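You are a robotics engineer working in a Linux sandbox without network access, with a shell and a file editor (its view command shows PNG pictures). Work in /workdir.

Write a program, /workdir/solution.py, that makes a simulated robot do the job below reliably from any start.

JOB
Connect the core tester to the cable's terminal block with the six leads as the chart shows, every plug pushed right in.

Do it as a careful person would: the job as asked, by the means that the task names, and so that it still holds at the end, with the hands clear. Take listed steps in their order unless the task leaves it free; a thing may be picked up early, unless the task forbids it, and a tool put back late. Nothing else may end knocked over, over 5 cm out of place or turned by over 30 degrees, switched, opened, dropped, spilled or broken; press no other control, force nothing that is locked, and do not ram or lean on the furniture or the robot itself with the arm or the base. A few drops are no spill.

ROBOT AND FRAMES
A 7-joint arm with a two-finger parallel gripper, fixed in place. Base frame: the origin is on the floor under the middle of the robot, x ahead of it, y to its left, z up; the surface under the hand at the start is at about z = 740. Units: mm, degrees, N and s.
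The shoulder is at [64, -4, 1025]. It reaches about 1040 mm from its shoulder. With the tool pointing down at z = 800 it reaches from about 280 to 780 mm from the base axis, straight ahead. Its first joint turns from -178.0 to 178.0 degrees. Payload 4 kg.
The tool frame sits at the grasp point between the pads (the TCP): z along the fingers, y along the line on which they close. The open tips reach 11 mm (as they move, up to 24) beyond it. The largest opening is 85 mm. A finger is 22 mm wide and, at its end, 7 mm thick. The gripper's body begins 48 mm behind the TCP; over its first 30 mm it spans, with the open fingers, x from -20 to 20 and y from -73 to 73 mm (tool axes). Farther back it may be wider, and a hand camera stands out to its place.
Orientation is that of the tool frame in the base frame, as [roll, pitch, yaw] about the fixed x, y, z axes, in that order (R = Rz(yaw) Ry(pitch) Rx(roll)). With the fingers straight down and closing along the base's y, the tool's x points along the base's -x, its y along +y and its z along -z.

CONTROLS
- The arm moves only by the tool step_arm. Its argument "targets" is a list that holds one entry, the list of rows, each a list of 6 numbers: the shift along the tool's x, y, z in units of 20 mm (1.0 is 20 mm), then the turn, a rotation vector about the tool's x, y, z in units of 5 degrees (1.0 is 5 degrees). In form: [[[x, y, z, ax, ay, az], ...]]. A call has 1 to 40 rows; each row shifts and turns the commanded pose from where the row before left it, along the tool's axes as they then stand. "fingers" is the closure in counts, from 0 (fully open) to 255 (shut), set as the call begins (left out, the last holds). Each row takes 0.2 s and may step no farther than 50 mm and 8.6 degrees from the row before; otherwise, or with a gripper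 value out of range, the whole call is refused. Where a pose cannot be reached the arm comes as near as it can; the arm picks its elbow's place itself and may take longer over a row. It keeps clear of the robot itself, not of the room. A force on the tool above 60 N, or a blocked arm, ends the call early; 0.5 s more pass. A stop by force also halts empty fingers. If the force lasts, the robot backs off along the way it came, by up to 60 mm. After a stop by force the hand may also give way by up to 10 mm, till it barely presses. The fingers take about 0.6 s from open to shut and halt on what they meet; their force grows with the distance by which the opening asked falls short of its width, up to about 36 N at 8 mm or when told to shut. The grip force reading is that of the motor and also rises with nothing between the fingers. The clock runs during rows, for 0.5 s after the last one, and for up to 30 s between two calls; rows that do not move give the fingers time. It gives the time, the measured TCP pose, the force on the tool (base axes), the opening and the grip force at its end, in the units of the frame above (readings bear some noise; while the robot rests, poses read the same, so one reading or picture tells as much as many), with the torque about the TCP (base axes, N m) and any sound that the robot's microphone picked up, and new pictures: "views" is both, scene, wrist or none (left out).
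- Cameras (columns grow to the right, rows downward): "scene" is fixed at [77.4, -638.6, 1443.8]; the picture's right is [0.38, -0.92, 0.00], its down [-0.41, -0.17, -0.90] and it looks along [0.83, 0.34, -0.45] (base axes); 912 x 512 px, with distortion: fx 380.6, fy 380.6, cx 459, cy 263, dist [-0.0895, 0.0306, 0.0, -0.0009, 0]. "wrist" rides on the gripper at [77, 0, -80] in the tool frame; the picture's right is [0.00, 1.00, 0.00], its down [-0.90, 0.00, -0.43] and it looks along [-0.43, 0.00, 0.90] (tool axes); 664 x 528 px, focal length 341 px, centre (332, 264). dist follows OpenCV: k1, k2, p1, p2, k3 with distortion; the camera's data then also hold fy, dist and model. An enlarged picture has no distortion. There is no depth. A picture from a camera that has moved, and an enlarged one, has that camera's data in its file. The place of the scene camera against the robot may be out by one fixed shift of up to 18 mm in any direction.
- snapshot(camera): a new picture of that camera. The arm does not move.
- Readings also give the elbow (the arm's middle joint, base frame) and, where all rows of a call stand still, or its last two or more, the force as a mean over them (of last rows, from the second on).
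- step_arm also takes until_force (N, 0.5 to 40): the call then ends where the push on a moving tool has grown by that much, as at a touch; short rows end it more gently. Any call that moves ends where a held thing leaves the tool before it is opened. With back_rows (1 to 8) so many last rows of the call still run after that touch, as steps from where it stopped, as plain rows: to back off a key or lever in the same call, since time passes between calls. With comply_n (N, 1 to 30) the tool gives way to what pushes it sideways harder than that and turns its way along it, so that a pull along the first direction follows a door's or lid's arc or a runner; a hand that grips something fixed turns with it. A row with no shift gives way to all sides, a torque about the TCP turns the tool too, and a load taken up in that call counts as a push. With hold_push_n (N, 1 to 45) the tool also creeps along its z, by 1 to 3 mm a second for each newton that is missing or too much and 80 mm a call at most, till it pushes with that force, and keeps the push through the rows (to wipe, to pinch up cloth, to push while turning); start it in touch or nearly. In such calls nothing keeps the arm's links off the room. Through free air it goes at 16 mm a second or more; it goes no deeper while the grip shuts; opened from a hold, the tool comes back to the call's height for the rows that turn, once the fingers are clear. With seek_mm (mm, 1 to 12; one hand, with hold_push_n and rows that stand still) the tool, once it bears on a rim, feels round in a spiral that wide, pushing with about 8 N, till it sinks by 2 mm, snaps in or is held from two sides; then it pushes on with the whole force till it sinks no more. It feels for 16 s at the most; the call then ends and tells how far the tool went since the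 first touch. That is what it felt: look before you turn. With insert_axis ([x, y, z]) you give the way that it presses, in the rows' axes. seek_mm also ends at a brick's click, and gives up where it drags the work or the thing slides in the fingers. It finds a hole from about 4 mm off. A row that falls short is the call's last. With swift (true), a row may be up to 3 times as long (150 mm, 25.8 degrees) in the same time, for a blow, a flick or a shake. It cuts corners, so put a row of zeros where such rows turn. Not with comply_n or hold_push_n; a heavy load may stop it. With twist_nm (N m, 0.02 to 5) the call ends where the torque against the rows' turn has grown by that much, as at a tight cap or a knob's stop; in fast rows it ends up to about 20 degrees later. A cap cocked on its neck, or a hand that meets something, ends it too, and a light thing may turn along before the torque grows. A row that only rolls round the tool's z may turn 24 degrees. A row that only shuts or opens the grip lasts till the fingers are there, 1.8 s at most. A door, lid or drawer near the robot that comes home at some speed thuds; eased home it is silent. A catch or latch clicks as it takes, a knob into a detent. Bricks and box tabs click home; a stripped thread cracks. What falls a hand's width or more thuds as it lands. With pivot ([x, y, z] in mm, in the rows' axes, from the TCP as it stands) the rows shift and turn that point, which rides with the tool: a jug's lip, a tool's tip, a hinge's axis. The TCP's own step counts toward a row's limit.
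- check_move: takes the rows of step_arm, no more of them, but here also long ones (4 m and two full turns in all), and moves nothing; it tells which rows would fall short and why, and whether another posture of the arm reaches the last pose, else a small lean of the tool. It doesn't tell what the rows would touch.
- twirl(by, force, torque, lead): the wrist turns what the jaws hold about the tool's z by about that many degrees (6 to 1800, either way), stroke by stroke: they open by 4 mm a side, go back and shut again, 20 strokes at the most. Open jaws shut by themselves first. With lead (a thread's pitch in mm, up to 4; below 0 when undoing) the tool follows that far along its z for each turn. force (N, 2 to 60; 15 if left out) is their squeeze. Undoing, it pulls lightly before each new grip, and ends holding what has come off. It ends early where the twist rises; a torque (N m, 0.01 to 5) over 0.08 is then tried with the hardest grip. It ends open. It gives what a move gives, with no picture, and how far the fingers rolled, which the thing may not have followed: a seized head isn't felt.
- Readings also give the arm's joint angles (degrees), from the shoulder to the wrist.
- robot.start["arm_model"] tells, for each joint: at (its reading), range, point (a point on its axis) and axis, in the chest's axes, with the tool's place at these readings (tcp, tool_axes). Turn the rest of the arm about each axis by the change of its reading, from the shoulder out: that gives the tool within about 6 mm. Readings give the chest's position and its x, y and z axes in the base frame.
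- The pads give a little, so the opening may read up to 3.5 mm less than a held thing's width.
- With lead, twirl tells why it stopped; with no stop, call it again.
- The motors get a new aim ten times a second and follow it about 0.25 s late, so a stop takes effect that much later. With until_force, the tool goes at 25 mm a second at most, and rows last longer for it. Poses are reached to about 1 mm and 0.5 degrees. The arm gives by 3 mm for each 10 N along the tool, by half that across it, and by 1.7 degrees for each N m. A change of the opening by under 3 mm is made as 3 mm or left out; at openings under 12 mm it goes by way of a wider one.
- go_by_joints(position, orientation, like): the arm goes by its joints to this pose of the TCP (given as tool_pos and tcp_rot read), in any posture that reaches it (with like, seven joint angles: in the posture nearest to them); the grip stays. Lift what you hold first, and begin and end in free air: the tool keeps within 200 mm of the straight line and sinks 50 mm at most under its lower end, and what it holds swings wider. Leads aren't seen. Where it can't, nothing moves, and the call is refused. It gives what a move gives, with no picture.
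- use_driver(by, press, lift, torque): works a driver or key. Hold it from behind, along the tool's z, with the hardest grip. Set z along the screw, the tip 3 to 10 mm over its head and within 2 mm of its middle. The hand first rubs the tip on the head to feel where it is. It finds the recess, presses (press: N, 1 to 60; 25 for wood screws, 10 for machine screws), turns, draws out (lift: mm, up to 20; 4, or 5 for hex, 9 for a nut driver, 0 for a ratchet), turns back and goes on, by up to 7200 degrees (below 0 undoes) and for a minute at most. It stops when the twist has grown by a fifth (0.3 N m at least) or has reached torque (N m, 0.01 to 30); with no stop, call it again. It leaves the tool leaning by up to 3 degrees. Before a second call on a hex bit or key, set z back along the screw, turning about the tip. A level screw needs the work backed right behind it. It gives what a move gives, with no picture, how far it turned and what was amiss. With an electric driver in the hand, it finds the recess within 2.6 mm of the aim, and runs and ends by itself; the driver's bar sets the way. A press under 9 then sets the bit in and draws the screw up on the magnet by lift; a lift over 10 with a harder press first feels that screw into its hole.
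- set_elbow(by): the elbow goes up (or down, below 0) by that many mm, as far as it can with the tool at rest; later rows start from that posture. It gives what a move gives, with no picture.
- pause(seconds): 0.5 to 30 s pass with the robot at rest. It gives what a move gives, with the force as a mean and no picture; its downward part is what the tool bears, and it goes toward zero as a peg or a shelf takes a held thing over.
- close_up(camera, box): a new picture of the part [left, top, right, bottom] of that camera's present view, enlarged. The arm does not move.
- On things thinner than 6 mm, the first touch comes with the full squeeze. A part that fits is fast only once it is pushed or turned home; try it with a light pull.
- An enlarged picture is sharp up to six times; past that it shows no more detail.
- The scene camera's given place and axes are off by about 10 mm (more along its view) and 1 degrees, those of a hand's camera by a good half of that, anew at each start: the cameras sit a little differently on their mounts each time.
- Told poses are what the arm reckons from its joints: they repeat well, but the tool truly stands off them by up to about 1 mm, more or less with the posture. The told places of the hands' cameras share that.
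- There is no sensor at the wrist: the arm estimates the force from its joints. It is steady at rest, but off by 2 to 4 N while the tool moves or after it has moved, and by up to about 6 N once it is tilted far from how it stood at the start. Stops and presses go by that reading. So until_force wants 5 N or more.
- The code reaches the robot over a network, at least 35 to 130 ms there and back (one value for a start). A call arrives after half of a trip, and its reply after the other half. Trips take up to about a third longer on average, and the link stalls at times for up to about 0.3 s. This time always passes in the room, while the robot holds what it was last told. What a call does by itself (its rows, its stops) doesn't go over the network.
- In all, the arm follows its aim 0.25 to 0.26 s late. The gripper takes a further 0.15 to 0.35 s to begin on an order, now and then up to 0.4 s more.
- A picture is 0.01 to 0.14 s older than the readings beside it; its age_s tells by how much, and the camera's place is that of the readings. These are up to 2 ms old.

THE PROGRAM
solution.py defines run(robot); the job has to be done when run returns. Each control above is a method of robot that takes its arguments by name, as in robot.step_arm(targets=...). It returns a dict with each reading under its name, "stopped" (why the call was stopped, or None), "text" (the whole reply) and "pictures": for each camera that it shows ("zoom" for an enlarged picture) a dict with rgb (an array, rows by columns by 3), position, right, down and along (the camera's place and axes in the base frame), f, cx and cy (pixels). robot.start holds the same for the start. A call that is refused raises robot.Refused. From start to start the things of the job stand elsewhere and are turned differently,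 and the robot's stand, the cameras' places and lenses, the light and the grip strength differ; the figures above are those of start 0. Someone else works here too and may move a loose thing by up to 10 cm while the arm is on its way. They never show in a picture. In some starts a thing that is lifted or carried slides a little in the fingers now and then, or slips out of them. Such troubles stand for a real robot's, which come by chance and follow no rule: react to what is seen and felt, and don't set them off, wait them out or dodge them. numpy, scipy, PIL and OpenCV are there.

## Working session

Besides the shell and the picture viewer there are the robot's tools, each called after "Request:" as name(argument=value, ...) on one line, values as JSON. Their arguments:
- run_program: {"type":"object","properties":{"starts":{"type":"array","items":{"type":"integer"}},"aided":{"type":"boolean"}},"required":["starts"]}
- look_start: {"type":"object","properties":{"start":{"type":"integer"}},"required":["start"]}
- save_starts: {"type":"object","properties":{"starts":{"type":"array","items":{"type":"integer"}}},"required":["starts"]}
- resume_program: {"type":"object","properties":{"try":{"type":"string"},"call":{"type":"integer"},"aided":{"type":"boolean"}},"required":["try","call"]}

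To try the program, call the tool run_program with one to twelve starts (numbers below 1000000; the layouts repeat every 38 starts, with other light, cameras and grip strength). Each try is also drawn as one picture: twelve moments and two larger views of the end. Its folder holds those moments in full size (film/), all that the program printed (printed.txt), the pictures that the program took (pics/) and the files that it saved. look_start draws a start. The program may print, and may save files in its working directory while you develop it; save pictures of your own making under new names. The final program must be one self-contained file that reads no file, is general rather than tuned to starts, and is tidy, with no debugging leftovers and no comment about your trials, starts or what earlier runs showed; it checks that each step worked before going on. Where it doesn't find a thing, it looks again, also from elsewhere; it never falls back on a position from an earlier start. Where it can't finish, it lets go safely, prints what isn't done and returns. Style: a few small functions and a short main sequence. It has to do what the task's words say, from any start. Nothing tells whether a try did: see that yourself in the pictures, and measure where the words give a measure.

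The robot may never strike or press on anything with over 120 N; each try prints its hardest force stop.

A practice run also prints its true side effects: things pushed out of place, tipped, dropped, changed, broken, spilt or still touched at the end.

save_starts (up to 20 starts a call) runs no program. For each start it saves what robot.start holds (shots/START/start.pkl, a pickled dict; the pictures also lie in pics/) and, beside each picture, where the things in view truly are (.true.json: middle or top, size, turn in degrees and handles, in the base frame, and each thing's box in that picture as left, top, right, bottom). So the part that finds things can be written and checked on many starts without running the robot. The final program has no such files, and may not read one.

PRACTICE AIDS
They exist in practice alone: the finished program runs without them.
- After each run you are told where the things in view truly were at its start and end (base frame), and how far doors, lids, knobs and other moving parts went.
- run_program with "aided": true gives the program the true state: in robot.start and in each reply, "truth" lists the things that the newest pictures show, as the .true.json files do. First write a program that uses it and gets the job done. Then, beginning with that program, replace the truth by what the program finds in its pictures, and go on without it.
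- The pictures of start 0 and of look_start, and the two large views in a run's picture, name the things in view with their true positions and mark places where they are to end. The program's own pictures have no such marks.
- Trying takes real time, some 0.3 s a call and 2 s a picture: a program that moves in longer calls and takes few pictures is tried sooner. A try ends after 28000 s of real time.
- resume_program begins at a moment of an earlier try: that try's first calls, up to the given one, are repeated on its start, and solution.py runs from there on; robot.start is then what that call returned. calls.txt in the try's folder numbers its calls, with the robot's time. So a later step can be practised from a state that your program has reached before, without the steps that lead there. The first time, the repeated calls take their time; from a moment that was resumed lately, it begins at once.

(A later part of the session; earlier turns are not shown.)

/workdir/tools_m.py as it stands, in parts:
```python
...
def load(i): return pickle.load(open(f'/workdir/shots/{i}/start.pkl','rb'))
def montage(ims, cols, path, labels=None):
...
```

Request:
run_program(starts=[0,3], aided=true)

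```text
start 0: the program ran to its end; ended at 57 s after 45 calls; force stops 0; side effects: none; picture: runs/007_start0/film.png
truly, at the start (base frame, mm): red lead middle [553.0, 606.0, 743.0]; yellow lead middle [589.0, -85.0, 743.0]; yellow plug middle [702.0, -17.0, 747.0], turned -121.0 degrees; yellow plug middle [683.0, -50.0, 747.0], turned -121.0 degrees; green lead middle [381.0, 88.0, 743.0]; green plug middle [525.0, 60.0, 747.0], turned -108.0 degrees; green plug middle [513.0, 24.0, 747.0], turned -108.0 degrees; blue lead middle [472.0, 702.0, 743.0]; blue plug middle [620.0, 706.0, 747.0], turned -96.0 degrees; blue plug middle [616.0, 668.0, 747.0], turned -96.0 degrees; white lead middle [451.0, -39.0, 743.0]; white plug middle [596.0, -18.0, 747.0], turned -89.0 degrees; white plug middle [597.0, -56.0, 747.0], turned -89.0 degrees; orange lead middle [416.0, 601.0, 743.0]; orange plug middle [535.0, 521.0, 747.0], turned -129.0 degrees; orange plug middle [527.0, 503.0, 747.0], turned -126.0 degrees
truly, at the end (base frame, mm): red lead middle [553.0, 606.0, 743.0]; yellow lead middle [589.0, -85.0, 743.0]; yellow plug middle [702.0, -17.0, 747.0], turned -121.0 degrees; yellow plug middle [683.0, -50.0, 747.0], turned -121.0 degrees; green lead middle [381.0, 88.0, 743.0]; green plug middle [525.0, 60.0, 747.0], turned -108.0 degrees; green plug middle [513.0, 24.0, 747.0], turned -108.0 degrees; blue lead middle [472.0, 702.0, 743.0]; blue plug middle [620.0, 706.0, 747.0], turned -96.0 degrees; blue plug middle [616.0, 668.0, 747.0], turned -96.0 degrees; white lead middle [451.0, -39.0, 743.0]; white plug middle [596.0, -18.0, 747.0], turned -89.0 degrees; white plug middle [597.0, -56.0, 747.0], turned -89.0 degrees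; orange lead middle [416.0, 601.0, 743.0]; orange plug middle [535.0, 521.0, 747.0], turned -129.0 degrees; orange plug middle [527.0, 503.0, 747.0], turned -126.0 degrees
), heading=np.float64(-0.1049598727364014), tilt=10.0)
      #21 t25.9 n8 [387.5, 580.8, 982.2] [-179.9, 10.0, 179.8] F [1.5, 2.9, 0.5] w 39.9 J [57, 53, -26, 38, 30, 88, 107]
view 0 400 Pose(at=array([528.20484213, 602.26272584, 969.55820507]), heading=np.float64(29.8950401272636), tilt=20.0)
      #23 t28.0 n7 [529.2, 602.0, 969.2] [-179.7, 20.0, -150.0] F [1.2, 1.8, 0.7] w 39.9 J [49, 59, -29, 31, 36, 76, 145]
view 20 270 Pose(at=array([583.78516728, 492.81873424, 982.68604893]), heading=np.float64(29.8950401272636), tilt=10.0)
      #25 t29.9 n6 [584.3, 492.5, 982.6] [-179.9, 10.2, -150.0] F [-0.7, 1.5, 2.3] w 39.9 J [38, 60, -32, 25, 31, 89, 159]
view -150 0 Pose(at=array([449.0246153 , 250.24917514, 988.44      ]), heading=np.float64(-0.1049598727364014), tilt=0.0)
      #27 t32.5 n9 [449.5, 250.6, 988.7] [-179.8, -0.1, 179.9] F [1.2, 1.5, 0.9] w 39.9 J [11, 28, -34, 86, 16, 71, 133]
view -170 -330 Pose(at=array([428.81397373, -76.76381269, 988.44      ]), heading=np.float64(-15.104959872736401), tilt=0.0)
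      #29 t35.5 n11 [429.1, -76.4, 987.8] [179.9, 0.1, 165.2] F [0.5, 2.0, -0.8] w 39.9 J [-32, 15, -26, 102, 7, 64, 170]
view 0 -400 Pose(at=array([ 598.68545588, -147.07511727,  988.44      ]), heading=np.float64(-15.104959872736401), tilt=0.0)
      #31 t37.6 n7 [599.3, -147.0, 988.2] [179.9, 0.0, 164.7] F [2.0, 3.7, -1.6] w 39.9 J [-26, 39, -22, 65, 14, 79, 171]
view 20 -270 Pose(at=array([618.52971858, -20.06179386, 988.44      ]), heading=np.float64(-0.1049598727364014), tilt=0.0)
      #33 t39.6 n6 [618.7, -19.7, 988.3] [180.0, 0.2, 179.9] F [2.8, 0.2, -0.3] w 39.9 J [-15, 39, -26, 65, 17, 80, 171]
      #35 t41.9 n7 [501.2, 27.8, 832.6] [179.9, 18.2, 161.9] F [2.1, 0.4, -1.0] w 30.0 J [3, 28, -8, 122, 41, 18, 115]
      #37 t43.2 n3 [501.9, 27.6, 870.6] [179.9, 18.2, 161.9] F [2.5, 1.5, -0.3] w 30.0 J [-2, 24, -15, 119, 35, 26, 121]
      #38 t45.3 n7 [673.2, -43.8, 832.2] [-179.9, 18.2, 149.0] F [0.4, 2.6, -1.5] w 30.0 J [-7, 45, -12, 86, 30, 38, 126]
      #40 t46.6 n3 [673.1, -44.1, 870.3] [-180.0, 18.2, 149.1] F [-0.2, 1.9, -0.4] w 30.0 J [-8, 42, -14, 84, 29, 43, 128]
      #41 t51.7 n22 [517.8, 510.3, 832.0] [179.7, 18.1, 143.7] F [0.5, 2.3, -0.3] w 30.0 J [52, 65, -12, 41, 30, 78, 79]
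      #43 t53.0 n3 [517.9, 510.2, 870.4] [179.6, 18.0, 143.7] F [1.8, 1.3, -0.8] w 30.0 J [53, 63, -12, 38, 29, 82, 81]
      #44 t57.1 n17 [586.0, -56.7, 832.5] [-179.9, 18.2, -179.0] F [1.8, 1.2, 0.7] w 30.0 J [-27, 38, -29, 106, 38, 25, 155]
real 59

start 3: the program ran to its end; ended at 50 s after 41 calls; force stops 0; side effects: none; picture: runs/007_start3/film.png
truly, at the start (base frame, mm): red lead middle [131.0, 646.0, 743.0]; red plug middle [248.0, 735.0, 747.0], turned -60.0 degrees; red plug middle [267.0, 702.0, 747.0], turned -60.0 degrees; yellow lead middle [595.0, 210.0, 743.0]; yellow plug middle [735.0, 269.0, 747.0], turned -77.0 degrees; yellow plug middle [734.0, 231.0, 747.0], turned -62.0 degrees; green lead middle [428.0, 140.0, 743.0]; green plug middle [496.0, 276.0, 747.0], turned -31.0 degrees; green plug middle [553.0, 219.0, 747.0], turned -48.0 degrees; blue lead middle [-46.0, 634.0, 743.0]; blue plug middle [65.0, 729.0, 747.0], turned -57.0 degrees; blue plug middle [86.0, 698.0, 747.0], turned -57.0 degrees; white lead middle [494.0, 190.0, 754.0]; white plug middle [613.0, 271.0, 746.0], turned 118.0 degrees; white plug middle [632.0, 236.0, 746.0], turned 110.0 degrees; orange lead middle [73.0, 496.0, 743.0]
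truly, at the end (base frame, mm): red lead middle [131.0, 646.0, 743.0]; red plug middle [248.0, 735.0, 747.0], turned -60.0 degrees; red plug middle [267.0, 702.0, 747.0], turned -60.0 degrees; yellow lead middle [595.0, 210.0, 743.0]; yellow plug middle [735.0, 269.0, 747.0], turned -77.0 degrees; yellow plug middle [734.0, 231.0, 747.0], turned -62.0 degrees; green lead middle [428.0, 140.0, 743.0]; green plug middle [496.0, 276.0, 747.0], turned -31.0 degrees; green plug middle [553.0, 219.0, 747.0], turned -48.0 degrees; blue lead middle [-46.0, 634.0, 743.0]; blue plug middle [65.0, 729.0, 747.0], turned -57.0 degrees; blue plug middle [86.0, 698.0, 747.0], turned -57.0 degrees; white lead middle [494.0, 190.0, 754.0]; white plug middle [613.0, 271.0, 746.0], turned 118.0 degrees; white plug middle [632.0, 236.0, 746.0], turned 110.0 degrees; orange lead middle [73.0, 496.0, 743.0]
1 J [25, 41, -70, 98, 41, 71, 123]
      #21 t25.6 n4 [232.3, 394.4, 935.8] [179.9, -0.1, -132.9] F [1.9, 0.1, 0.2] w 0.0 J [25, 41, -70, 98, 41, 71, 123]
calibrated [24, 24] 0.2 [-3.91 -3.03  9.86 -0.1   0.14  0.06] [Panel(at=array([350.63195094, 511.49650159, 785.        ]), heading=np.float64(45.059190295965045)), Panel(at=array([510.34490811, 351.63976386, 785.        ]), heading=np.float64(44.955398116523945))]
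view -170 330 Pose(at=array([ 68.92133397, 536.80688705, 988.44      ]), heading=np.float64(44.974221527224444), tilt=0.0)
      #23 t28.1 n8 [69.6, 537.1, 988.6] [-179.8, 0.0, -135.1] F [0.8, 1.2, -0.2] w 40.0 J [61, 46, -61, 69, 40, 86, 108]
view 0 400 Pose(at=array([109.31175491, 676.11141915, 982.68604893]), heading=np.float64(44.974221527224444), tilt=10.0)
      #25 t30.0 n6 [110.1, 675.8, 982.5] [-179.8, 10.1, -135.2] F [0.0, 0.0, 0.9] w 40.0 J [75, 57, -52, 39, 51, 90, 120]
view 20 270 Pose(at=array([245.73936969, 628.65122407, 988.44      ]), heading=np.float64(44.974221527224444), tilt=0.0)
      #27 t31.9 n6 [245.7, 629.1, 988.5] [180.0, 0.0, -135.0] F [1.2, -0.1, 1.2] w 40.0 J [63, 61, -56, 29, 48, 101, 138]
view -150 0 Pose(at=array([316.31005865, 317.49245774, 988.44      ]), heading=np.float64(44.974221527224444), tilt=0.0)
      #29 t34.7 n10 [317.0, 318.0, 988.9] [-180.0, 0.0, -135.1] F [-0.2, 0.6, 0.8] w 40.0 J [5, 36, -75, 96, 36, 76, 138]
view -170 -330 Pose(at=array([532.45355179,  75.01829287, 988.44      ]), heading=np.float64(14.974221527224444), tilt=0.0)
      #31 t37.7 n11 [532.5, 75.0, 988.4] [179.9, -0.1, -165.2] F [0.1, 1.4, 1.8] w 40.0 J [-27, 42, -68, 82, 39, 82, 153]
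view 0 -400 Pose(at=array([701.80385815, 148.60332159, 988.44      ]), heading=np.float64(-0.025778472775556338), tilt=0.0)
      #33 t39.9 n7 [701.9, 149.0, 989.4] [179.8, 0.2, 180.0] F [-1.1, 0.0, -0.2] w 40.0 J [3, 61, -53, 28, 45, 101, 155]
view 20 -270 Pose(at=array([624.45695927, 251.75361195, 988.44      ]), heading=np.float64(14.974221527224444), tilt=0.0)
      #35 t41.9 n6 [624.6, 252.2, 989.4] [-179.8, 0.1, -165.3] F [0.1, -0.6, 0.9] w 40.0 J [7, 56, -58, 46, 45, 95, 150]
      #37 t47.0 n20 [256.8, 696.5, 831.6] [-179.9, 17.9, -150.1] F [0.7, 0.0, 1.2] w 30.0 J [65, 67, -48, 49, 62, 72, 105]
      #39 t48.3 n3 [256.7, 696.1, 870.5] [-179.9, 17.9, -150.1] F [0.5, 0.4, -0.1] w 30.0 J [65, 65, -48, 47, 60, 76, 108]
      #40 t50.3 n7 [75.8, 691.4, 832.6] [179.9, 18.0, -147.0] F [1.0, 1.1, 0.3] w 30.0 J [79, 65, -46, 55, 62, 73, 91]
real 54
```

```bash
cd /workdir && ls && ls parts runs && wc -l parts/* && cat mk.sh && cat parts/p1_base.py
```

```text
__pycache__
base.py
calib0.py
meas.py
mk.sh
parts
pics
runs
shots
solution.py
start0
t1.py
t2.py
tmp
tools_m.py
parts:
dev.py
p1_base.py
p2_boxes.py
p3_world.py
x_data.py

runs:
002_start1
004_start0
005_start0
006_start0
007_start0
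007_start3
   28 parts/dev.py
  209 parts/p1_base.py
  200 parts/p2_boxes.py
  123 parts/p3_world.py
   22 parts/x_data.py
  582 total
#!/bin/bash
cd /workdir; cat parts/p[0-9]*.py $1 parts/dev.py > solution.py; python3 -m py_compile solution.py
"""Connect the core tester to the cable's terminal block with the six leads.

Units are mm, degrees and N. The hand's attitude is a heading (the way a held plug
points, counted on through full turns of the wrist) and a tilt (fingers leaning forward).
"""
from dataclasses import dataclass, replace

import cv2
import numpy as np
from scipy.optimize import least_squares, minimize
from scipy.spatial.transform import Rotation

# The chart: lead colour -> (tester socket, terminal of the cable).
CHART = {"red": (1, "L2"), "yellow": (2, "L1"), "green": (3, "EARTH"),
         "blue": (4, "N"), "white": (5, "ARMOUR"), "orange": (6, "L3")}
TERMINALS = ["L1", "L2", "L3", "N", "EARTH", "ARMOUR"]
COLOURS = list(CHART)

BENCH = 740.0
SOCKET_Z, SOCKET_PITCH, RING_RADIUS = BENCH + 45, 33.0, 11.5
UP = np.array([0.0, 0.0, 1.0])

SHOULDER = np.array([60.0, 0.0, 1025.0])
UPPER_ARM, FOREARM, WRIST_TO_TCP = 421.0, 314.4, 309.5
CAMERA_IN_TOOL = np.array([77.0, 0.0, -80.0])


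class GiveUp(Exception):
    """The job cannot go on."""


# ---------------------------------------------------------------- geometry

def ahead(heading):
    return np.array([np.cos(np.radians(heading)), np.sin(np.radians(heading)), 0.0])


def bearing(v):
    return float(np.degrees(np.arctan2(v[1], v[0])))


def wrap(angle):
    return (angle + 180.0) % 360.0 - 180.0


def unit(v):
    return v / np.linalg.norm(v, axis=-1, keepdims=True)


def tool_axes(heading, tilt):
    s, c = np.sin(np.radians(tilt)), np.cos(np.radians(tilt))
    f = ahead(heading)
    return np.column_stack([-f * c - UP * s, ahead(heading + 90), f * s - UP * c])


@dataclass
class Pose:
    """A pose of the hand."""
    at: np.ndarray
    heading: float
    tilt: float

    @property
    def axes(self):
        return tool_axes(self.heading, self.tilt)

    def shifted(self, by):
        return replace(self, at=self.at + by)

    def towards(self, other, part):
        return Pose(self.at + (other.at - self.at) * part,
                    self.heading + (other.heading - self.heading) * part,
                    self.tilt + (other.tilt - self.tilt) * part)


def elbow_swing(pose):
    """How far the elbow must swing out to keep the wrist joints in range (inf: no reach)."""
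    axes = pose.axes
    span = pose.at - WRIST_TO_TCP * axes[:, 2] - SHOULDER
    length = np.linalg.norm(span)
    if not 275 < length < UPPER_ARM + FOREARM - 12 or np.hypot(*span[:2]) < 170:
        return np.inf
    along = span / length
    side = unit(np.cross(UP, along))
    swings = np.arange(-60.0, 61.0, 5.0)
    s, c = np.sin(np.radians(swings))[:, None], np.cos(np.radians(swings))[:, None]
    hinge = side * c + np.cross(along, side) * s
    foot = (length ** 2 + UPPER_ARM ** 2 - FOREARM ** 2) / (2 * length)
    fore = unit(span - along * foot - np.cross(along, hinge) * np.sqrt(UPPER_ARM ** 2 - foot ** 2))
    bend = unit(np.cross(fore, axes[:, 2]) + 1e-9 * hinge)
    fifth = np.degrees(np.arctan2((np.cross(bend, hinge) * fore).sum(1), (bend * hinge).sum(1)))
    seventh = np.degrees(np.arctan2(np.cross(bend, axes[:, 1]) @ axes[:, 2], -bend @ axes[:, 1]))
    nominal = 180 + pose.heading - (bearing(pose.at) + wrap(bearing(span) - bearing(pose.at)))
    roll = nominal + wrap(fifth + seventh - nominal)
    fifth = wrap(2 * fifth) / 2
    fits = (np.abs(roll - fifth) < 168) & (fore @ axes[:, 2] > -0.4)
    return np.abs(swings[fits]).min() if fits.any() else np.inf


# ---------------------------------------------------------------- hand and camera

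class View:
    """A picture of the hand camera, with the mount's error taken out."""

    def __init__(self, picture, mount):
        self.picture, self.rgb = picture, picture["rgb"]
        self.f, self.centre = picture["f"], np.array([picture["cx"], picture["cy"]]) - 0.5
        told = np.column_stack([picture[k] for k in ("right", "down", "along")])
        self.at = picture["position"] + told @ mount[:3]
        self.axes = told @ Rotation.from_rotvec(mount[3:6], degrees=True).as_matrix()

    def project(self, points):
        local = (points - self.at) @ self.axes
        return local[..., :2] / np.maximum(local[..., 2:], 1.0) * self.f + self.centre

    def rays(self, pixels):
        flat = (np.asarray(pixels, float) - self.centre) / self.f
        return np.concatenate([flat, np.ones_like(flat[..., :1])], -1) @ self.axes.T

    def on_plane(self, pixels, point, normal=UP):
        rays = self.rays(pixels)
        return self.at + rays * (((point - self.at) @ normal) / (rays @ normal))[..., None]

    def sample(self, points, image=None):
        """The picture's values at a grid of points in space."""
        pixels = self.project(points).astype(np.float32)
        return cv2.remap(self.rgb if image is None else image, pixels[..., 0], pixels[..., 1],
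                         cv2.INTER_LINEAR)


class Hand:
    """Moves the arm to absolute poses and keeps track of the commanded one."""

    def __init__(self, robot):
        self.robot, self.reading = robot, robot.start
        self.mount, self.opening = np.zeros(6), 85.0
        joints = self.reading["joint angles"]
        self.pose = Pose(self.at, bearing(self.at) + joints[4] + joints[6] - 180, 0.0)
        self.adopt_reading()

    @property
    def at(self):
        return np.array(self.reading["tool_pos"], float)

    @property
    def axes(self):
        return Rotation.from_euler("xyz", self.reading["tcp_rot"], degrees=True).as_matrix()

    @property
    def force(self):
        return np.array(self.reading.get("mean force", self.reading["ft_force"]), float)

    def adopt_reading(self):
        heading = self.pose.heading + wrap(bearing(self.axes[:, 1]) - 90 - self.pose.heading)
        tilt = np.degrees(np.arcsin(self.axes[:, 2] @ ahead(heading)))
        self.pose, self.aim = Pose(self.at, heading, tilt), self.axes

    def move(self, *poses, speed=150.0, opening=None, **guards):
        """Go through the poses in straight lines. False where a stop ended the move."""
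        if opening is not None:
            self.opening = opening
        path = []
        for start, end in zip((self.pose,) + poses, poses):
            turn = np.hypot(end.heading - start.heading, end.tilt - start.tilt)
            count = int(max(np.linalg.norm(end.at - start.at) / (0.2 * speed), turn / 7.0)) + 1
            path += [start.towards(end, k / count) for k in range(1, count + 1)]
        return self.follow(path + [path[-1]], **guards)

    def follow(self, path, **guards):
        fingers = int(np.clip(round((86.5 - self.opening) * 2.93), 0, 255)) if self.opening else 255
        for first in range(0, len(path), 40):
            rows, begin = [], self.pose
            for pose in path[first:first + 40]:
                turn = Rotation.from_matrix(self.aim.T @ pose.axes).as_rotvec(degrees=True)
                rows.append([*((pose.at - self.pose.at) @ self.aim / 20).tolist(), *(turn / 5).tolist()])
                self.pose, self.aim = pose, pose.axes
            self.reading = self.robot.step_arm(targets=[rows], fingers=fingers, **guards)
            if self.reading["stopped"] or "out of reach" in self.reading["text"]:
                self.pose = max([begin] + path[first:first + 40], key=self.likeness)
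                self.adopt_reading()
                return False
        return True

    def likeness(self, pose):
        return -np.linalg.norm(pose.at - self.at) - 100 * np.linalg.norm(pose.axes - self.axes)

    def reach(self, *poses, within=1.5, **options):
        """A move through free air that ends with the measured pose on the last one."""
        arrived = self.move(*poses, **options)
        for _ in range(3):
            turn = Rotation.from_matrix(self.axes.T @ poses[-1].axes).magnitude()
            if not arrived or (np.linalg.norm(self.at - poses[-1].at) < within and turn < 0.02):
                break
            self.adopt_reading()
            arrived = self.move(poses[-1], speed=50)
        return arrived

    def grip(self, opening):
        self.opening = opening
        self.follow([self.pose] * 4)
        return self.reading["grip_width"]

    def look(self, box=None):
        if box is None:
            return View(self.robot.snapshot(camera="wrist")["pictures"]["wrist"], self.mount)
        reply = self.robot.close_up(camera="wrist", box=[int(v) for v in box])
        return View(reply["pictures"]["zoom"], self.mount)
```

```bash
cd /workdir && cat parts/p2_boxes.py parts/p3_world.py parts/x_data.py parts/dev.py tools_m.py
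```

```text
# ---------------------------------------------------------------- colours

HUES = {"red": (-20, 12), "orange": (12, 35), "yellow": (35, 68), "green": (95, 170), "blue": (198, 245)}


def colour_masks(rgb, grey):
    """A mask for each lead colour; grey is the picture's colour of the bench."""
    hue, sat, val = cv2.split(cv2.cvtColor(np.float32(rgb * (grey.mean() / grey)), cv2.COLOR_RGB2HSV))
    vivid = (sat > 0.36) & (val > 45)
    masks = {name: vivid & ((hue - low) % 360 < high - low) for name, (low, high) in HUES.items()}
    masks["white"] = (sat < 0.2) & (val > min(1.4 * grey.mean(), 232))
    return masks


def edge_field(image, blur, floor):
    """Each pixel's edge strength (0 to 1) and direction, as the cosine and sine of twice its angle."""
    smooth = cv2.GaussianBlur(np.float32(image), (0, 0), blur)
    gx, gy = (cv2.Sobel(smooth, -1, *d, scale=blur / 3.2) for d in ((1, 0), (0, 1)))
    xx, yy, xy = (gx * gx).sum(2), (gy * gy).sum(2), (gx * gy).sum(2)
    return np.dstack([xx - yy, 2 * xy]) / (xx + yy + floor ** 2)[..., None]


# ---------------------------------------------------------------- tester and terminal block

@dataclass
class Panel:
    """The front of a box: the middle of its row of sockets and the way plugs go in."""
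    at: np.ndarray
    heading: float

    def point(self, forward=0.0, left=0.0, up=0.0):
        return (self.at + np.multiply.outer(forward, ahead(self.heading))
                + np.multiply.outer(left, ahead(self.heading + 90)) + np.multiply.outer(up, UP))

    def local(self, points):
        return (points - self.at) @ np.column_stack([ahead(self.heading), ahead(self.heading + 90), UP])

    def socket(self, index):
        return self.point(left=(2.5 - index) * SOCKET_PITCH)


def spot_tester(view):
    """The tester's panel from its row of coloured rings, or None."""
    masks = colour_masks(view.rgb, np.full(3, 110.0))
    spots = {}
    for name in HUES:
        _, _, stats, centres = cv2.connectedComponentsWithStats(np.uint8(masks[name]))
        small = (stats[:, 4] > 25) & (stats[:, 2:4].max(1) < 60) & (view.rays(centres)[:, 2] < -0.2)
        spots[COLOURS.index(name)] = view.on_plane(centres[small], UP * SOCKET_Z)
    best, best_score = None, 3.0
    for left, right in ((0, 3), (1, 5), (0, 5), (1, 3), (0, 2), (2, 5)):
        for a in spots[left]:
            for b in spots[right]:
                step = (b - a) / (right - left)
                if abs(np.linalg.norm(step) - SOCKET_PITCH) > 3:
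                    continue
                panel = Panel(a + step * (2.5 - left), bearing(step) + 90)
                misses = [np.linalg.norm(seen - panel.socket(k), axis=1).min(initial=99) for k, seen in spots.items()]
                below = view.sample(panel.point(left=np.linspace(-80, 80, 17)[None], up=-24.0))
                score = np.clip(1.1 - (np.array(misses) / 8) ** 2, 0, None).sum()
                if score > best_score and np.median(below) < 110 and panel.local(view.at)[0] < -50:
                    best, best_score = panel, score
    return best


def ring_scores(view, panel, half_width, half_height, step):
    """How well a socket's ring fits, on a grid over the panel's plane."""
    margin = 14
    across = np.arange(-half_width - margin, half_width + margin + step / 2, step)
    down = np.arange(-half_height - margin, half_height + margin + step / 2, step)
    field = edge_field(view.sample(panel.point(left=-across[None], up=-down[:, None])), 0.5 / step + 0.5, 25)
    x, y = np.meshgrid(*[np.arange(-margin, margin + step / 2, step)] * 2)
    weight = np.exp(-0.5 * ((np.hypot(x, y) - RING_RADIUS) / max(0.4, 0.7 * step)) ** 2)
    angle = 2 * np.arctan2(y, x)
    ring = np.dstack([weight * np.cos(angle), weight * np.sin(angle)]) / weight.sum()
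    return cv2.matchTemplate(field, np.float32(ring), cv2.TM_CCORR)


def spot_row(view, guess, turns, half_width, half_height):
    """The panel near the guess whose six rings fit the picture best, and that fit."""
    best = (0.0, guess)
    pitch = int(SOCKET_PITCH)
    for turn in turns:
        panel = Panel(guess.at, guess.heading + turn)
        scores = ring_scores(view, panel, half_width + 2.5 * pitch, half_height, 1.0)
        rings = np.stack([scores[:, k * pitch:k * pitch + 2 * half_width + 1] for k in range(6)])
        total = np.sqrt(np.clip(rings, 0, None)).mean(0) ** 2
        row, column = np.unravel_index(total.argmax(), total.shape)
        if total.max() > best[0]:
            pixel = view.project(panel.point(left=half_width - column, up=half_height - row))
            best = (total.max(), Panel(view.on_plane(pixel, panel.at), panel.heading))
    return best


def sight_ring(view, panel, index, within=7):
    """The pixel of a socket's middle, or None where its ring does not show whole."""
    centre = Panel(panel.socket(index), panel.heading)
    scores = ring_scores(view, centre, within, within, 0.25)
    fine = cv2.resize(scores, None, fx=5, fy=5, interpolation=cv2.INTER_CUBIC)
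    down, right = (np.array(np.unravel_index(fine.argmax(), fine.shape)) - 2) / 20 - within
    return view.project(centre.point(left=-right, up=-down)) if scores.max() > 0.5 else None


def finger_midline(view):
    """A pixel on the line between the shut fingers, found by their symmetry."""
    band = np.float32(view.rgb[330:400]).mean(2)
    band = np.minimum(band / np.median(band[:, 310:354]), 1.5)
    columns = np.arange(302.0, 362.0, 0.25)
    offsets, rows = np.meshgrid(np.arange(1.0, 45.0), np.arange(70.0))

    def side(u):
        return cv2.remap(band, np.float32(u), np.float32(rows), cv2.INTER_LINEAR)

    unlike = [np.abs(side(u + offsets) - side(u - offsets)).mean() for u in columns]
    return np.array([columns[int(np.argmin(unlike))], 365.0])


def adjust(mount, panels, sightings, midline):
    """Fit the camera's mount and both panels to all sightings of sockets."""
    def unpack(x):
        return x[:6], [Panel(np.array([*x[k:k + 2], SOCKET_Z]), x[k + 2]) for k in (6, 9)]

    def misfit(x):
        mount, panels = unpack(x)
        errors = [mount[:3] / 4, mount[3:] / 0.5]
        for picture, which, index, pixel in sightings:
            view, socket = View(picture, mount), panels[which].socket(index)
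            errors.append((view.project(socket) - pixel) / view.f * np.linalg.norm(socket - view.at) / 0.6)
        picture, pixel, at, axes = midline
        seam = View(picture, mount).on_plane(pixel, at + 11 * axes[:, 0], axes[:, 0])
        return np.concatenate(errors + [[(seam - at) @ axes[:, 1] / 0.08]])

    start = np.concatenate([mount] + [[*p.at[:2], p.heading] for p in panels])
    fit = least_squares(misfit, start, loss="soft_l1")
    return *unpack(fit.x), 0.6 * float(np.median(np.abs(fit.fun[6:])))


def easiest(hand, pose, limit=35.0):
    """The pose in that turn of the wrist which suits it best, or None where none reaches."""
    turns = [replace(pose, heading=hand.pose.heading + wrap(pose.heading - hand.pose.heading) + k)
             for k in (0, -360, 360)]
    return next((p for p in turns if elbow_swing(p) <= limit), None)


def search_tester(hand):
    """Sweep the camera over the bench till the tester shows."""
    start = bearing(hand.at)
    side = -25 if hand.pose.heading < start - 1 and elbow_swing(Pose(hand.at, start - 25, 0)) < 30 else -335
    for radius, height in ((430, 1030), (340, 1080)):
        for azimuth in sorted(range(-100, 126, 25), key=lambda a: abs(a - 35) + abs(a - start) / 3):
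            here = bearing(hand.at)
            arc = np.linspace(here, azimuth, int(abs(azimuth - here) / 30) + 2)[1:]
            hand.reach(*[Pose(ahead(a) * radius + UP * height, a + side, 15.0) for a in arc], speed=200)
            tester = spot_tester(hand.look())
            if tester:
                return tester
    raise GiveUp("the tester was not found")


def find_panels(hand):
    """Find the tester and the block, and calibrate the hand camera on their sockets."""
    hand.grip(85.0)
    tester = search_tester(hand)
    for back, left in ((150, -113), (130, -200), (190, -150)):
        pose = easiest(hand, Pose(tester.point(-back, left, 170), tester.heading, 30.0), 60)
        if pose and hand.reach(pose):
            view = hand.look()
            fit, tester = spot_row(view, tester, range(-6, 7, 2), 14, 12)
            beside = Panel(tester.point(left=-228.0), tester.heading)
            block_fit, block = spot_row(view, beside, range(-14, 15, 2), 30, 40)
            if min(fit, block_fit) > 0.3:
                return calibrate(hand, [tester, block])
    raise GiveUp("the terminal block was not found")


def calibrate(hand, panels):
    sightings = []
    for which, back, up, turn, tilt in ((1, 110, 150, 0, 20), (1, 40, 150, 30, 0), (1, 60, 100, 0, 20),
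                                        (0, 60, 100, 0, 20), (0, 50, 170, -30, 0), (0, 130, 110, 0, 40)):
        panel = panels[which]
        pose = Pose(panel.at - back * ahead(panel.heading + turn) + up * UP, panel.heading + turn, tilt)
        pose.heading = hand.pose.heading + wrap(pose.heading - hand.pose.heading)
        if elbow_swing(pose) > 45:
            pose = Pose(panel.at - back * ahead(panel.heading - turn) + up * UP, pose.heading - 2 * turn, tilt)
        hand.reach(pose)
        view = hand.look()
        sightings += [(view.picture, w, k, pixel) for w in (0, 1) for k in range(6)
                      if (pixel := sight_ring(view, panels[w], k)) is not None]
    hand.reach(replace(pose.shifted(40 * UP - 40 * ahead(pose.heading)), tilt=0.0))
    hand.grip(0.0)
    view = hand.look()
    hand.mount, panels, error = adjust(hand.mount, panels, sightings,
                                       (view.picture, finger_midline(view), hand.at, hand.axes))
    seen = [sum(s[1] == which for s in sightings) for which in (0, 1)]
    print("calibrated", seen, round(error, 2), hand.mount.round(2), panels)
    if min(seen) < 6 or error > 1.0:
        raise GiveUp("the sockets could not be measured")
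    return panels


# ---------------------------------------------------------------- room for the hand

def finger_reach(opening):
    """How far the fingertips stand beyond the TCP."""
    return 24.0 - 13.0 * (opening / 85.0) ** 2.2


def hand_balls(opening):
    """The hand as balls in the tool frame, a row of x, y, z and radius for each."""
    half, tip = opening / 2, finger_reach(opening)
    knuckle = 58 + opening / 9
    half_hand = [(x, half + 3.7, tip - back, 3.7) for x in (-7.5, 0, 7.5) for back in (3.7, 10)]
    half_hand += [(x, half + 7, tip - back, 7) for x in (-4, 4) for back in (17, 26, 35)]
    half_hand += [(x, half + 9 - (half - 4) * s, tip - 47 - 52 * s, 8) for x in (-12, 12) for s in (0, 0.3, 0.6)]
    half_hand += [(0, (half + 26) * (1 - s) + knuckle * s, (tip - 52) * (1 - s) - 66 * s, 10) for s in (0, 0.33, 0.66, 1)]
    half_hand += [(0, 22, -68, 21), (0, 42, -72, 14)]
    balls = half_hand + [(x, -y, z, r) for x, y, z, r in half_hand]
    balls += [(0, 0, -68, 21), (0, 0, -112, 40), (84, 0, -95, 32), (55, 0, -165, 48)]
    return np.array(balls + [(0, 0, -z, 48) for z in (150, 200, 250, 310)])


class Bench:
    """The bench in the frame of the two boxes: what stands on it and where the hand fits."""
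    FRONT, BACK, SIDE = -310.0, 390.0, 640.0
    COIL, COIL_RADIUS, COIL_HEIGHT = np.array([245.0, -310.0]), 128.0, 85.0
    # Tester, block, cable tail, chart foot, chart (twice) and back rim, as low and high corners.
    SOLIDS = np.array([[[0, 5, -9], [115, 221, 136]], [[0, -221, -9], [92, -5, 101]],
                       [[90, -230, -9], [260, -90, 70]], [[125, -50, -9], [390, 400, 12]],
                       [[135, -70, 0], [390, 440, 260]], [[190, -70, 0], [390, 450, 420]],
                       [[385, -650, -9], [420, 650, 90]]], float)

    def __init__(self, tester, block):
        self.panels = tester, block
        self.frame = Panel((tester.at + block.at) / 2 - (SOCKET_Z - BENCH) * UP,
                           bearing(tester.at - block.at) - 90)
        self.plugged = {}

    def socket(self, colour, end):
        """The socket for a lead's end (0 at the tester, 1 at the block), as a panel of its own."""
        number, terminal = CHART[colour]
        panel = self.panels[end]
        return Panel(panel.socket(TERMINALS.index(terminal) if end else number - 1), panel.heading)

    def distance(self, points, with_plugs=True):
        """How far points are from everything that stands on the bench."""
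        local = self.frame.local(points)
        solids = list(self.SOLIDS)
        for colour, end in self.plugged if with_plugs else ():
            middle = self.frame.local(self.socket(colour, end).at)
            solids.append([middle + [-40, -7, -7], middle + [0, 7, 7]])
        low, high = np.moveaxis(np.array(solids), 1, 0)
        beyond = np.maximum(low - local[..., None, :], local[..., None, :] - high)
        to_solids = np.linalg.norm(np.maximum(beyond, 0), axis=-1) + np.minimum(beyond.max(-1), 0)
        to_coil = np.maximum(np.linalg.norm(local[..., :2] - self.COIL, axis=-1) - self.COIL_RADIUS,
                             local[..., 2] - self.COIL_HEIGHT)
        return np.minimum(to_solids.min(-1), to_coil)

    def clearance(self, pose, opening):
        balls = hand_balls(opening)
        centres = pose.at + balls[:, :3] @ pose.axes.T
        camera_gap = (centres[:, 2] - balls[:, 3])[balls[:, 3] > 30].min() - BENCH
        return min((self.distance(centres) - balls[:, 3]).min(), camera_gap)

    def in_sight(self, points, eye):
        parts = np.linspace(0.02, 1, 40) ** 2
        return self.distance(points[..., None, :] + (eye - points)[..., None, :] * parts[:, None], False).min(-1) > 0


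def route_is_free(bench, poses, opening, margin):
    for start, end in zip(poses, poses[1:]):
        count = int(max(np.linalg.norm(end.at - start.at) / 20, abs(end.heading - start.heading) / 12)) + 1
        for pose in (start.towards(end, k / count) for k in range(1, count + 1)):
            if elbow_swing(pose) > 50 or bench.clearance(pose, opening) < margin:
                return False
    return True


def travel(hand, bench, goal, opening):
    """Take the empty hand to a pose, by the first of a few routes that is free."""
    def raised(pose, height):
        return pose.shifted(UP * max(height - pose.at[2], 0))

    def hub(pose):
        local = bench.frame.local(pose.at)
        at = bench.frame.point(min(local[0], -130), local[1])
        return Pose(ahead(bearing(at)) * np.clip(np.hypot(*at[:2]), 430, 520) + UP * 960, pose.heading, 10.0)

    start = hand.pose
    lift, over = raised(start, BENCH + 130), raised(goal, BENCH + 130)
    turned = [replace(hub(start), heading=h) for h in (start.heading, bearing(hub(start).at) - 180)]
    routes = ([lift, over], [lift, raised(start, 950), raised(goal, 950)], [lift, hub(start), hub(goal), over],
              [lift, *turned, replace(hub(goal), heading=bearing(hub(goal).at) - 180), hub(goal), over])
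    widest = max(opening, hand.opening)
    route = next((r for r in routes if route_is_free(bench, r, widest, 12)), routes[-1])
    if lift.at[2] > start.at[2] + 1:
        hand.move(lift)
    return hand.reach(*route[1:], goal, speed=200, opening=opening)


def viewpoint(hand, bench, target, distances, shun=None):
    """A pose from which the camera has the target in the free upper part of its picture."""
    options = []
    for turn in range(-120, 121, 15):
        for tilt in (0.0, 10.0, 20.0, 32.0):
            for distance in distances:
                heading = bench.frame.heading + turn
                axes = tool_axes(heading, tilt)
                eye = target - distance * axes @ [-0.26, 0, 0.966]
                cost = abs(turn) / 60 + tilt / 12 + distances.index(distance)
                if shun is not None:
                    cost += 5 * np.exp(-np.linalg.norm(eye - shun, axis=-1) / (0.3 * distance)).sum()
                options.append((cost, eye, Pose(eye - axes @ CAMERA_IN_TOOL, heading, tilt)))
    best, best_cost = None, np.inf
    around = target + 30 * np.array([[0, 0, 0], [1, 0, 0], [-1, 0, 0], [0, 1, 0], [0, -1, 0]])
    around = around[bench.distance(around, False) > 6]
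    for cost, eye, pose in sorted(options, key=lambda option: option[0]):
        if cost < best_cost and bench.clearance(pose, 40) > 20 and (pose := easiest(hand, pose, 25)):
            cost += abs(pose.heading - hand.pose.heading) / 120 + 10 * (~bench.in_sight(around, eye)).sum() / max(len(around), 1)
            if cost < best_cost:
                best, best_cost = pose, cost
    return best


def run(robot):
    hand=Hand(robot)
    bench=Bench(*find_panels(hand))
    note('bench',mount=hand.mount,panels=[(p.at,p.heading) for p in bench.panels])
    spots=[(-170,330),(0,400),(20,270),(-150,0),(-170,-330),(0,-400),(20,-270)]
    if hand.pose.heading<-180: spots=spots[::-1]
    T={}
    for u,v in spots:
        pose=viewpoint(hand,bench,bench.frame.point(u,v),[340,280,220])
        print('view',u,v,pose)
        if pose is None: continue
        travel(hand,bench,pose,40); hand.look(); note('survey',u=u,v=v)
        for t in SPY.log[-1][2].get('truth',[]):
            if 'plug' in t['name']: T[tuple(t['centre'])]=t
    rng=np.random.default_rng(int(hand.at[0]*10))
    n=0; done=set()
    for t in rng.permutation(list(T.values())):
        if t['name'] in done or n>=4: continue
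        pose=easiest(hand,Pose(np.array(t['centre'])-12*ahead(t['yaw']+90)+UP*85,t['yaw']+90,18.),20)
        if pose is None or bench.clearance(pose,30)<15 or abs(pose.heading-hand.pose.heading)>150: continue
        n+=1; done.add(t['name'])
        travel(hand,bench,pose,30); hand.look([207,130,457,330]); note('close',t=t)


# ---- development wrapper
import pickle, time as _time
class _Spy:
    def __init__(s, robot):
        s._r=robot; s.start=robot.start; s.Refused=robot.Refused; s.log=[]; s.t0=_time.time(); s.rec('start',{},robot.start)
    def rec(s,name,kw,r):
        d={k:v for k,v in r.items() if k!='pictures'}
        d['pictures']={c:{k:(v if k!='rgb' else cv2.imencode('.jpg',v,[1,97,cv2.IMWRITE_JPEG_SAMPLING_FACTOR,cv2.IMWRITE_JPEG_SAMPLING_FACTOR_444])[1]) for k,v in p.items()} for c,p in r.get('pictures',{}).items()}
        s.log.append((name,kw,d))
        if name=='step_arm':
            odd=[f'{k}: {v}'[:110] for k,v in r.items() if k not in ('stopped','text','time_s','tool_pos','tcp_rot','ft_force','torque','grip_width','grasp_force','joint angles','elbow','chest position','chest axes','truth','pictures','mean force') and 'joints allow' not in k]
            print(f"      #{len(s.log)-1} t{r['time_s']} n{len(kw['targets'][0])}",r['tool_pos'],r['tcp_rot'],'F',r['ft_force'],'w',r['grip_width'],'J',[round(j) for j in r['joint angles']],*odd)
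    def __getattr__(s,name):
        f=getattr(s._r,name)
        def g(**kw):
            r=f(**kw); s.rec(name,kw,r); return r
        return g
NOTES=[]
def note(tag,**kw): NOTES.append((len(SPY.log)-1,tag,kw))
_run=run
def run(robot):
    global SPY
    SPY=_Spy(robot)
    try: _run(SPY)
    finally:
        pickle.dump((SPY.log,NOTES),open('log.pkl','wb')); print('real',round(_time.time()-SPY.t0))
import cv2, numpy as np, pickle
def load(i): return pickle.load(open(f'/workdir/shots/{i}/start.pkl','rb'))
def montage(ims, cols, path, labels=None):
    h=max(i.shape[0] for i in ims); w=max(i.shape[1] for i in ims)
    rows=(len(ims)+cols-1)//cols
    M=np.zeros((rows*h,cols*w,3),np.uint8)
    for k,im in enumerate(ims):
        im=np.ascontiguousarray(im).copy()
        if im.ndim==2: im=cv2.cvtColor(im,cv2.COLOR_GRAY2RGB)
        if labels is not None: cv2.putText(im,str(labels[k]),(3,16),0,0.55,(255,0,255),2)
        M[k//cols*h:k//cols*h+im.shape[0],k%cols*w:k%cols*w+im.shape[1]]=im
    cv2.imwrite(path,M[:,:,::-1])
```

```bash
cd /workdir && cat > logs.py <<'EOF'
import pickle, cv2, numpy as np, glob
def load_run(path):
    log,notes=pickle.load(open(path+'/log.pkl','rb'))
    return log,notes
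def pic(entry):
    ps=entry[2]['pictures']
    k='zoom' if 'zoom' in ps else 'wrist'
    p=dict(ps[k]); p['rgb']=cv2.imdecode(p['rgb'],1); return p
EOF
python3 - <<'EOF'
import sys; sys.path.insert(0,'/workdir')
from logs import *; from tools_m import montage
log,notes=load_run('/workdir/runs/007_start0')
ims=[];lab=[]
for i,tag,kw in notes:
    if tag in('survey',): ims.append(pic(log[i])['rgb']); lab.append(f"{kw['u']},{kw['v']}")
montage(ims[:6],3,'/workdir/tmp/a.png',lab)
ims=[]
for i,tag,kw in notes:
    if tag in('close',): ims.append(pic(log[i])['rgb']); print(ims[-1].shape)
montage(ims,2,'/workdir/tmp/b.png')
EOF
```

```text
(528, 664, 3)
(528, 664, 3)
(528, 664, 3)
(528, 664, 3)
```

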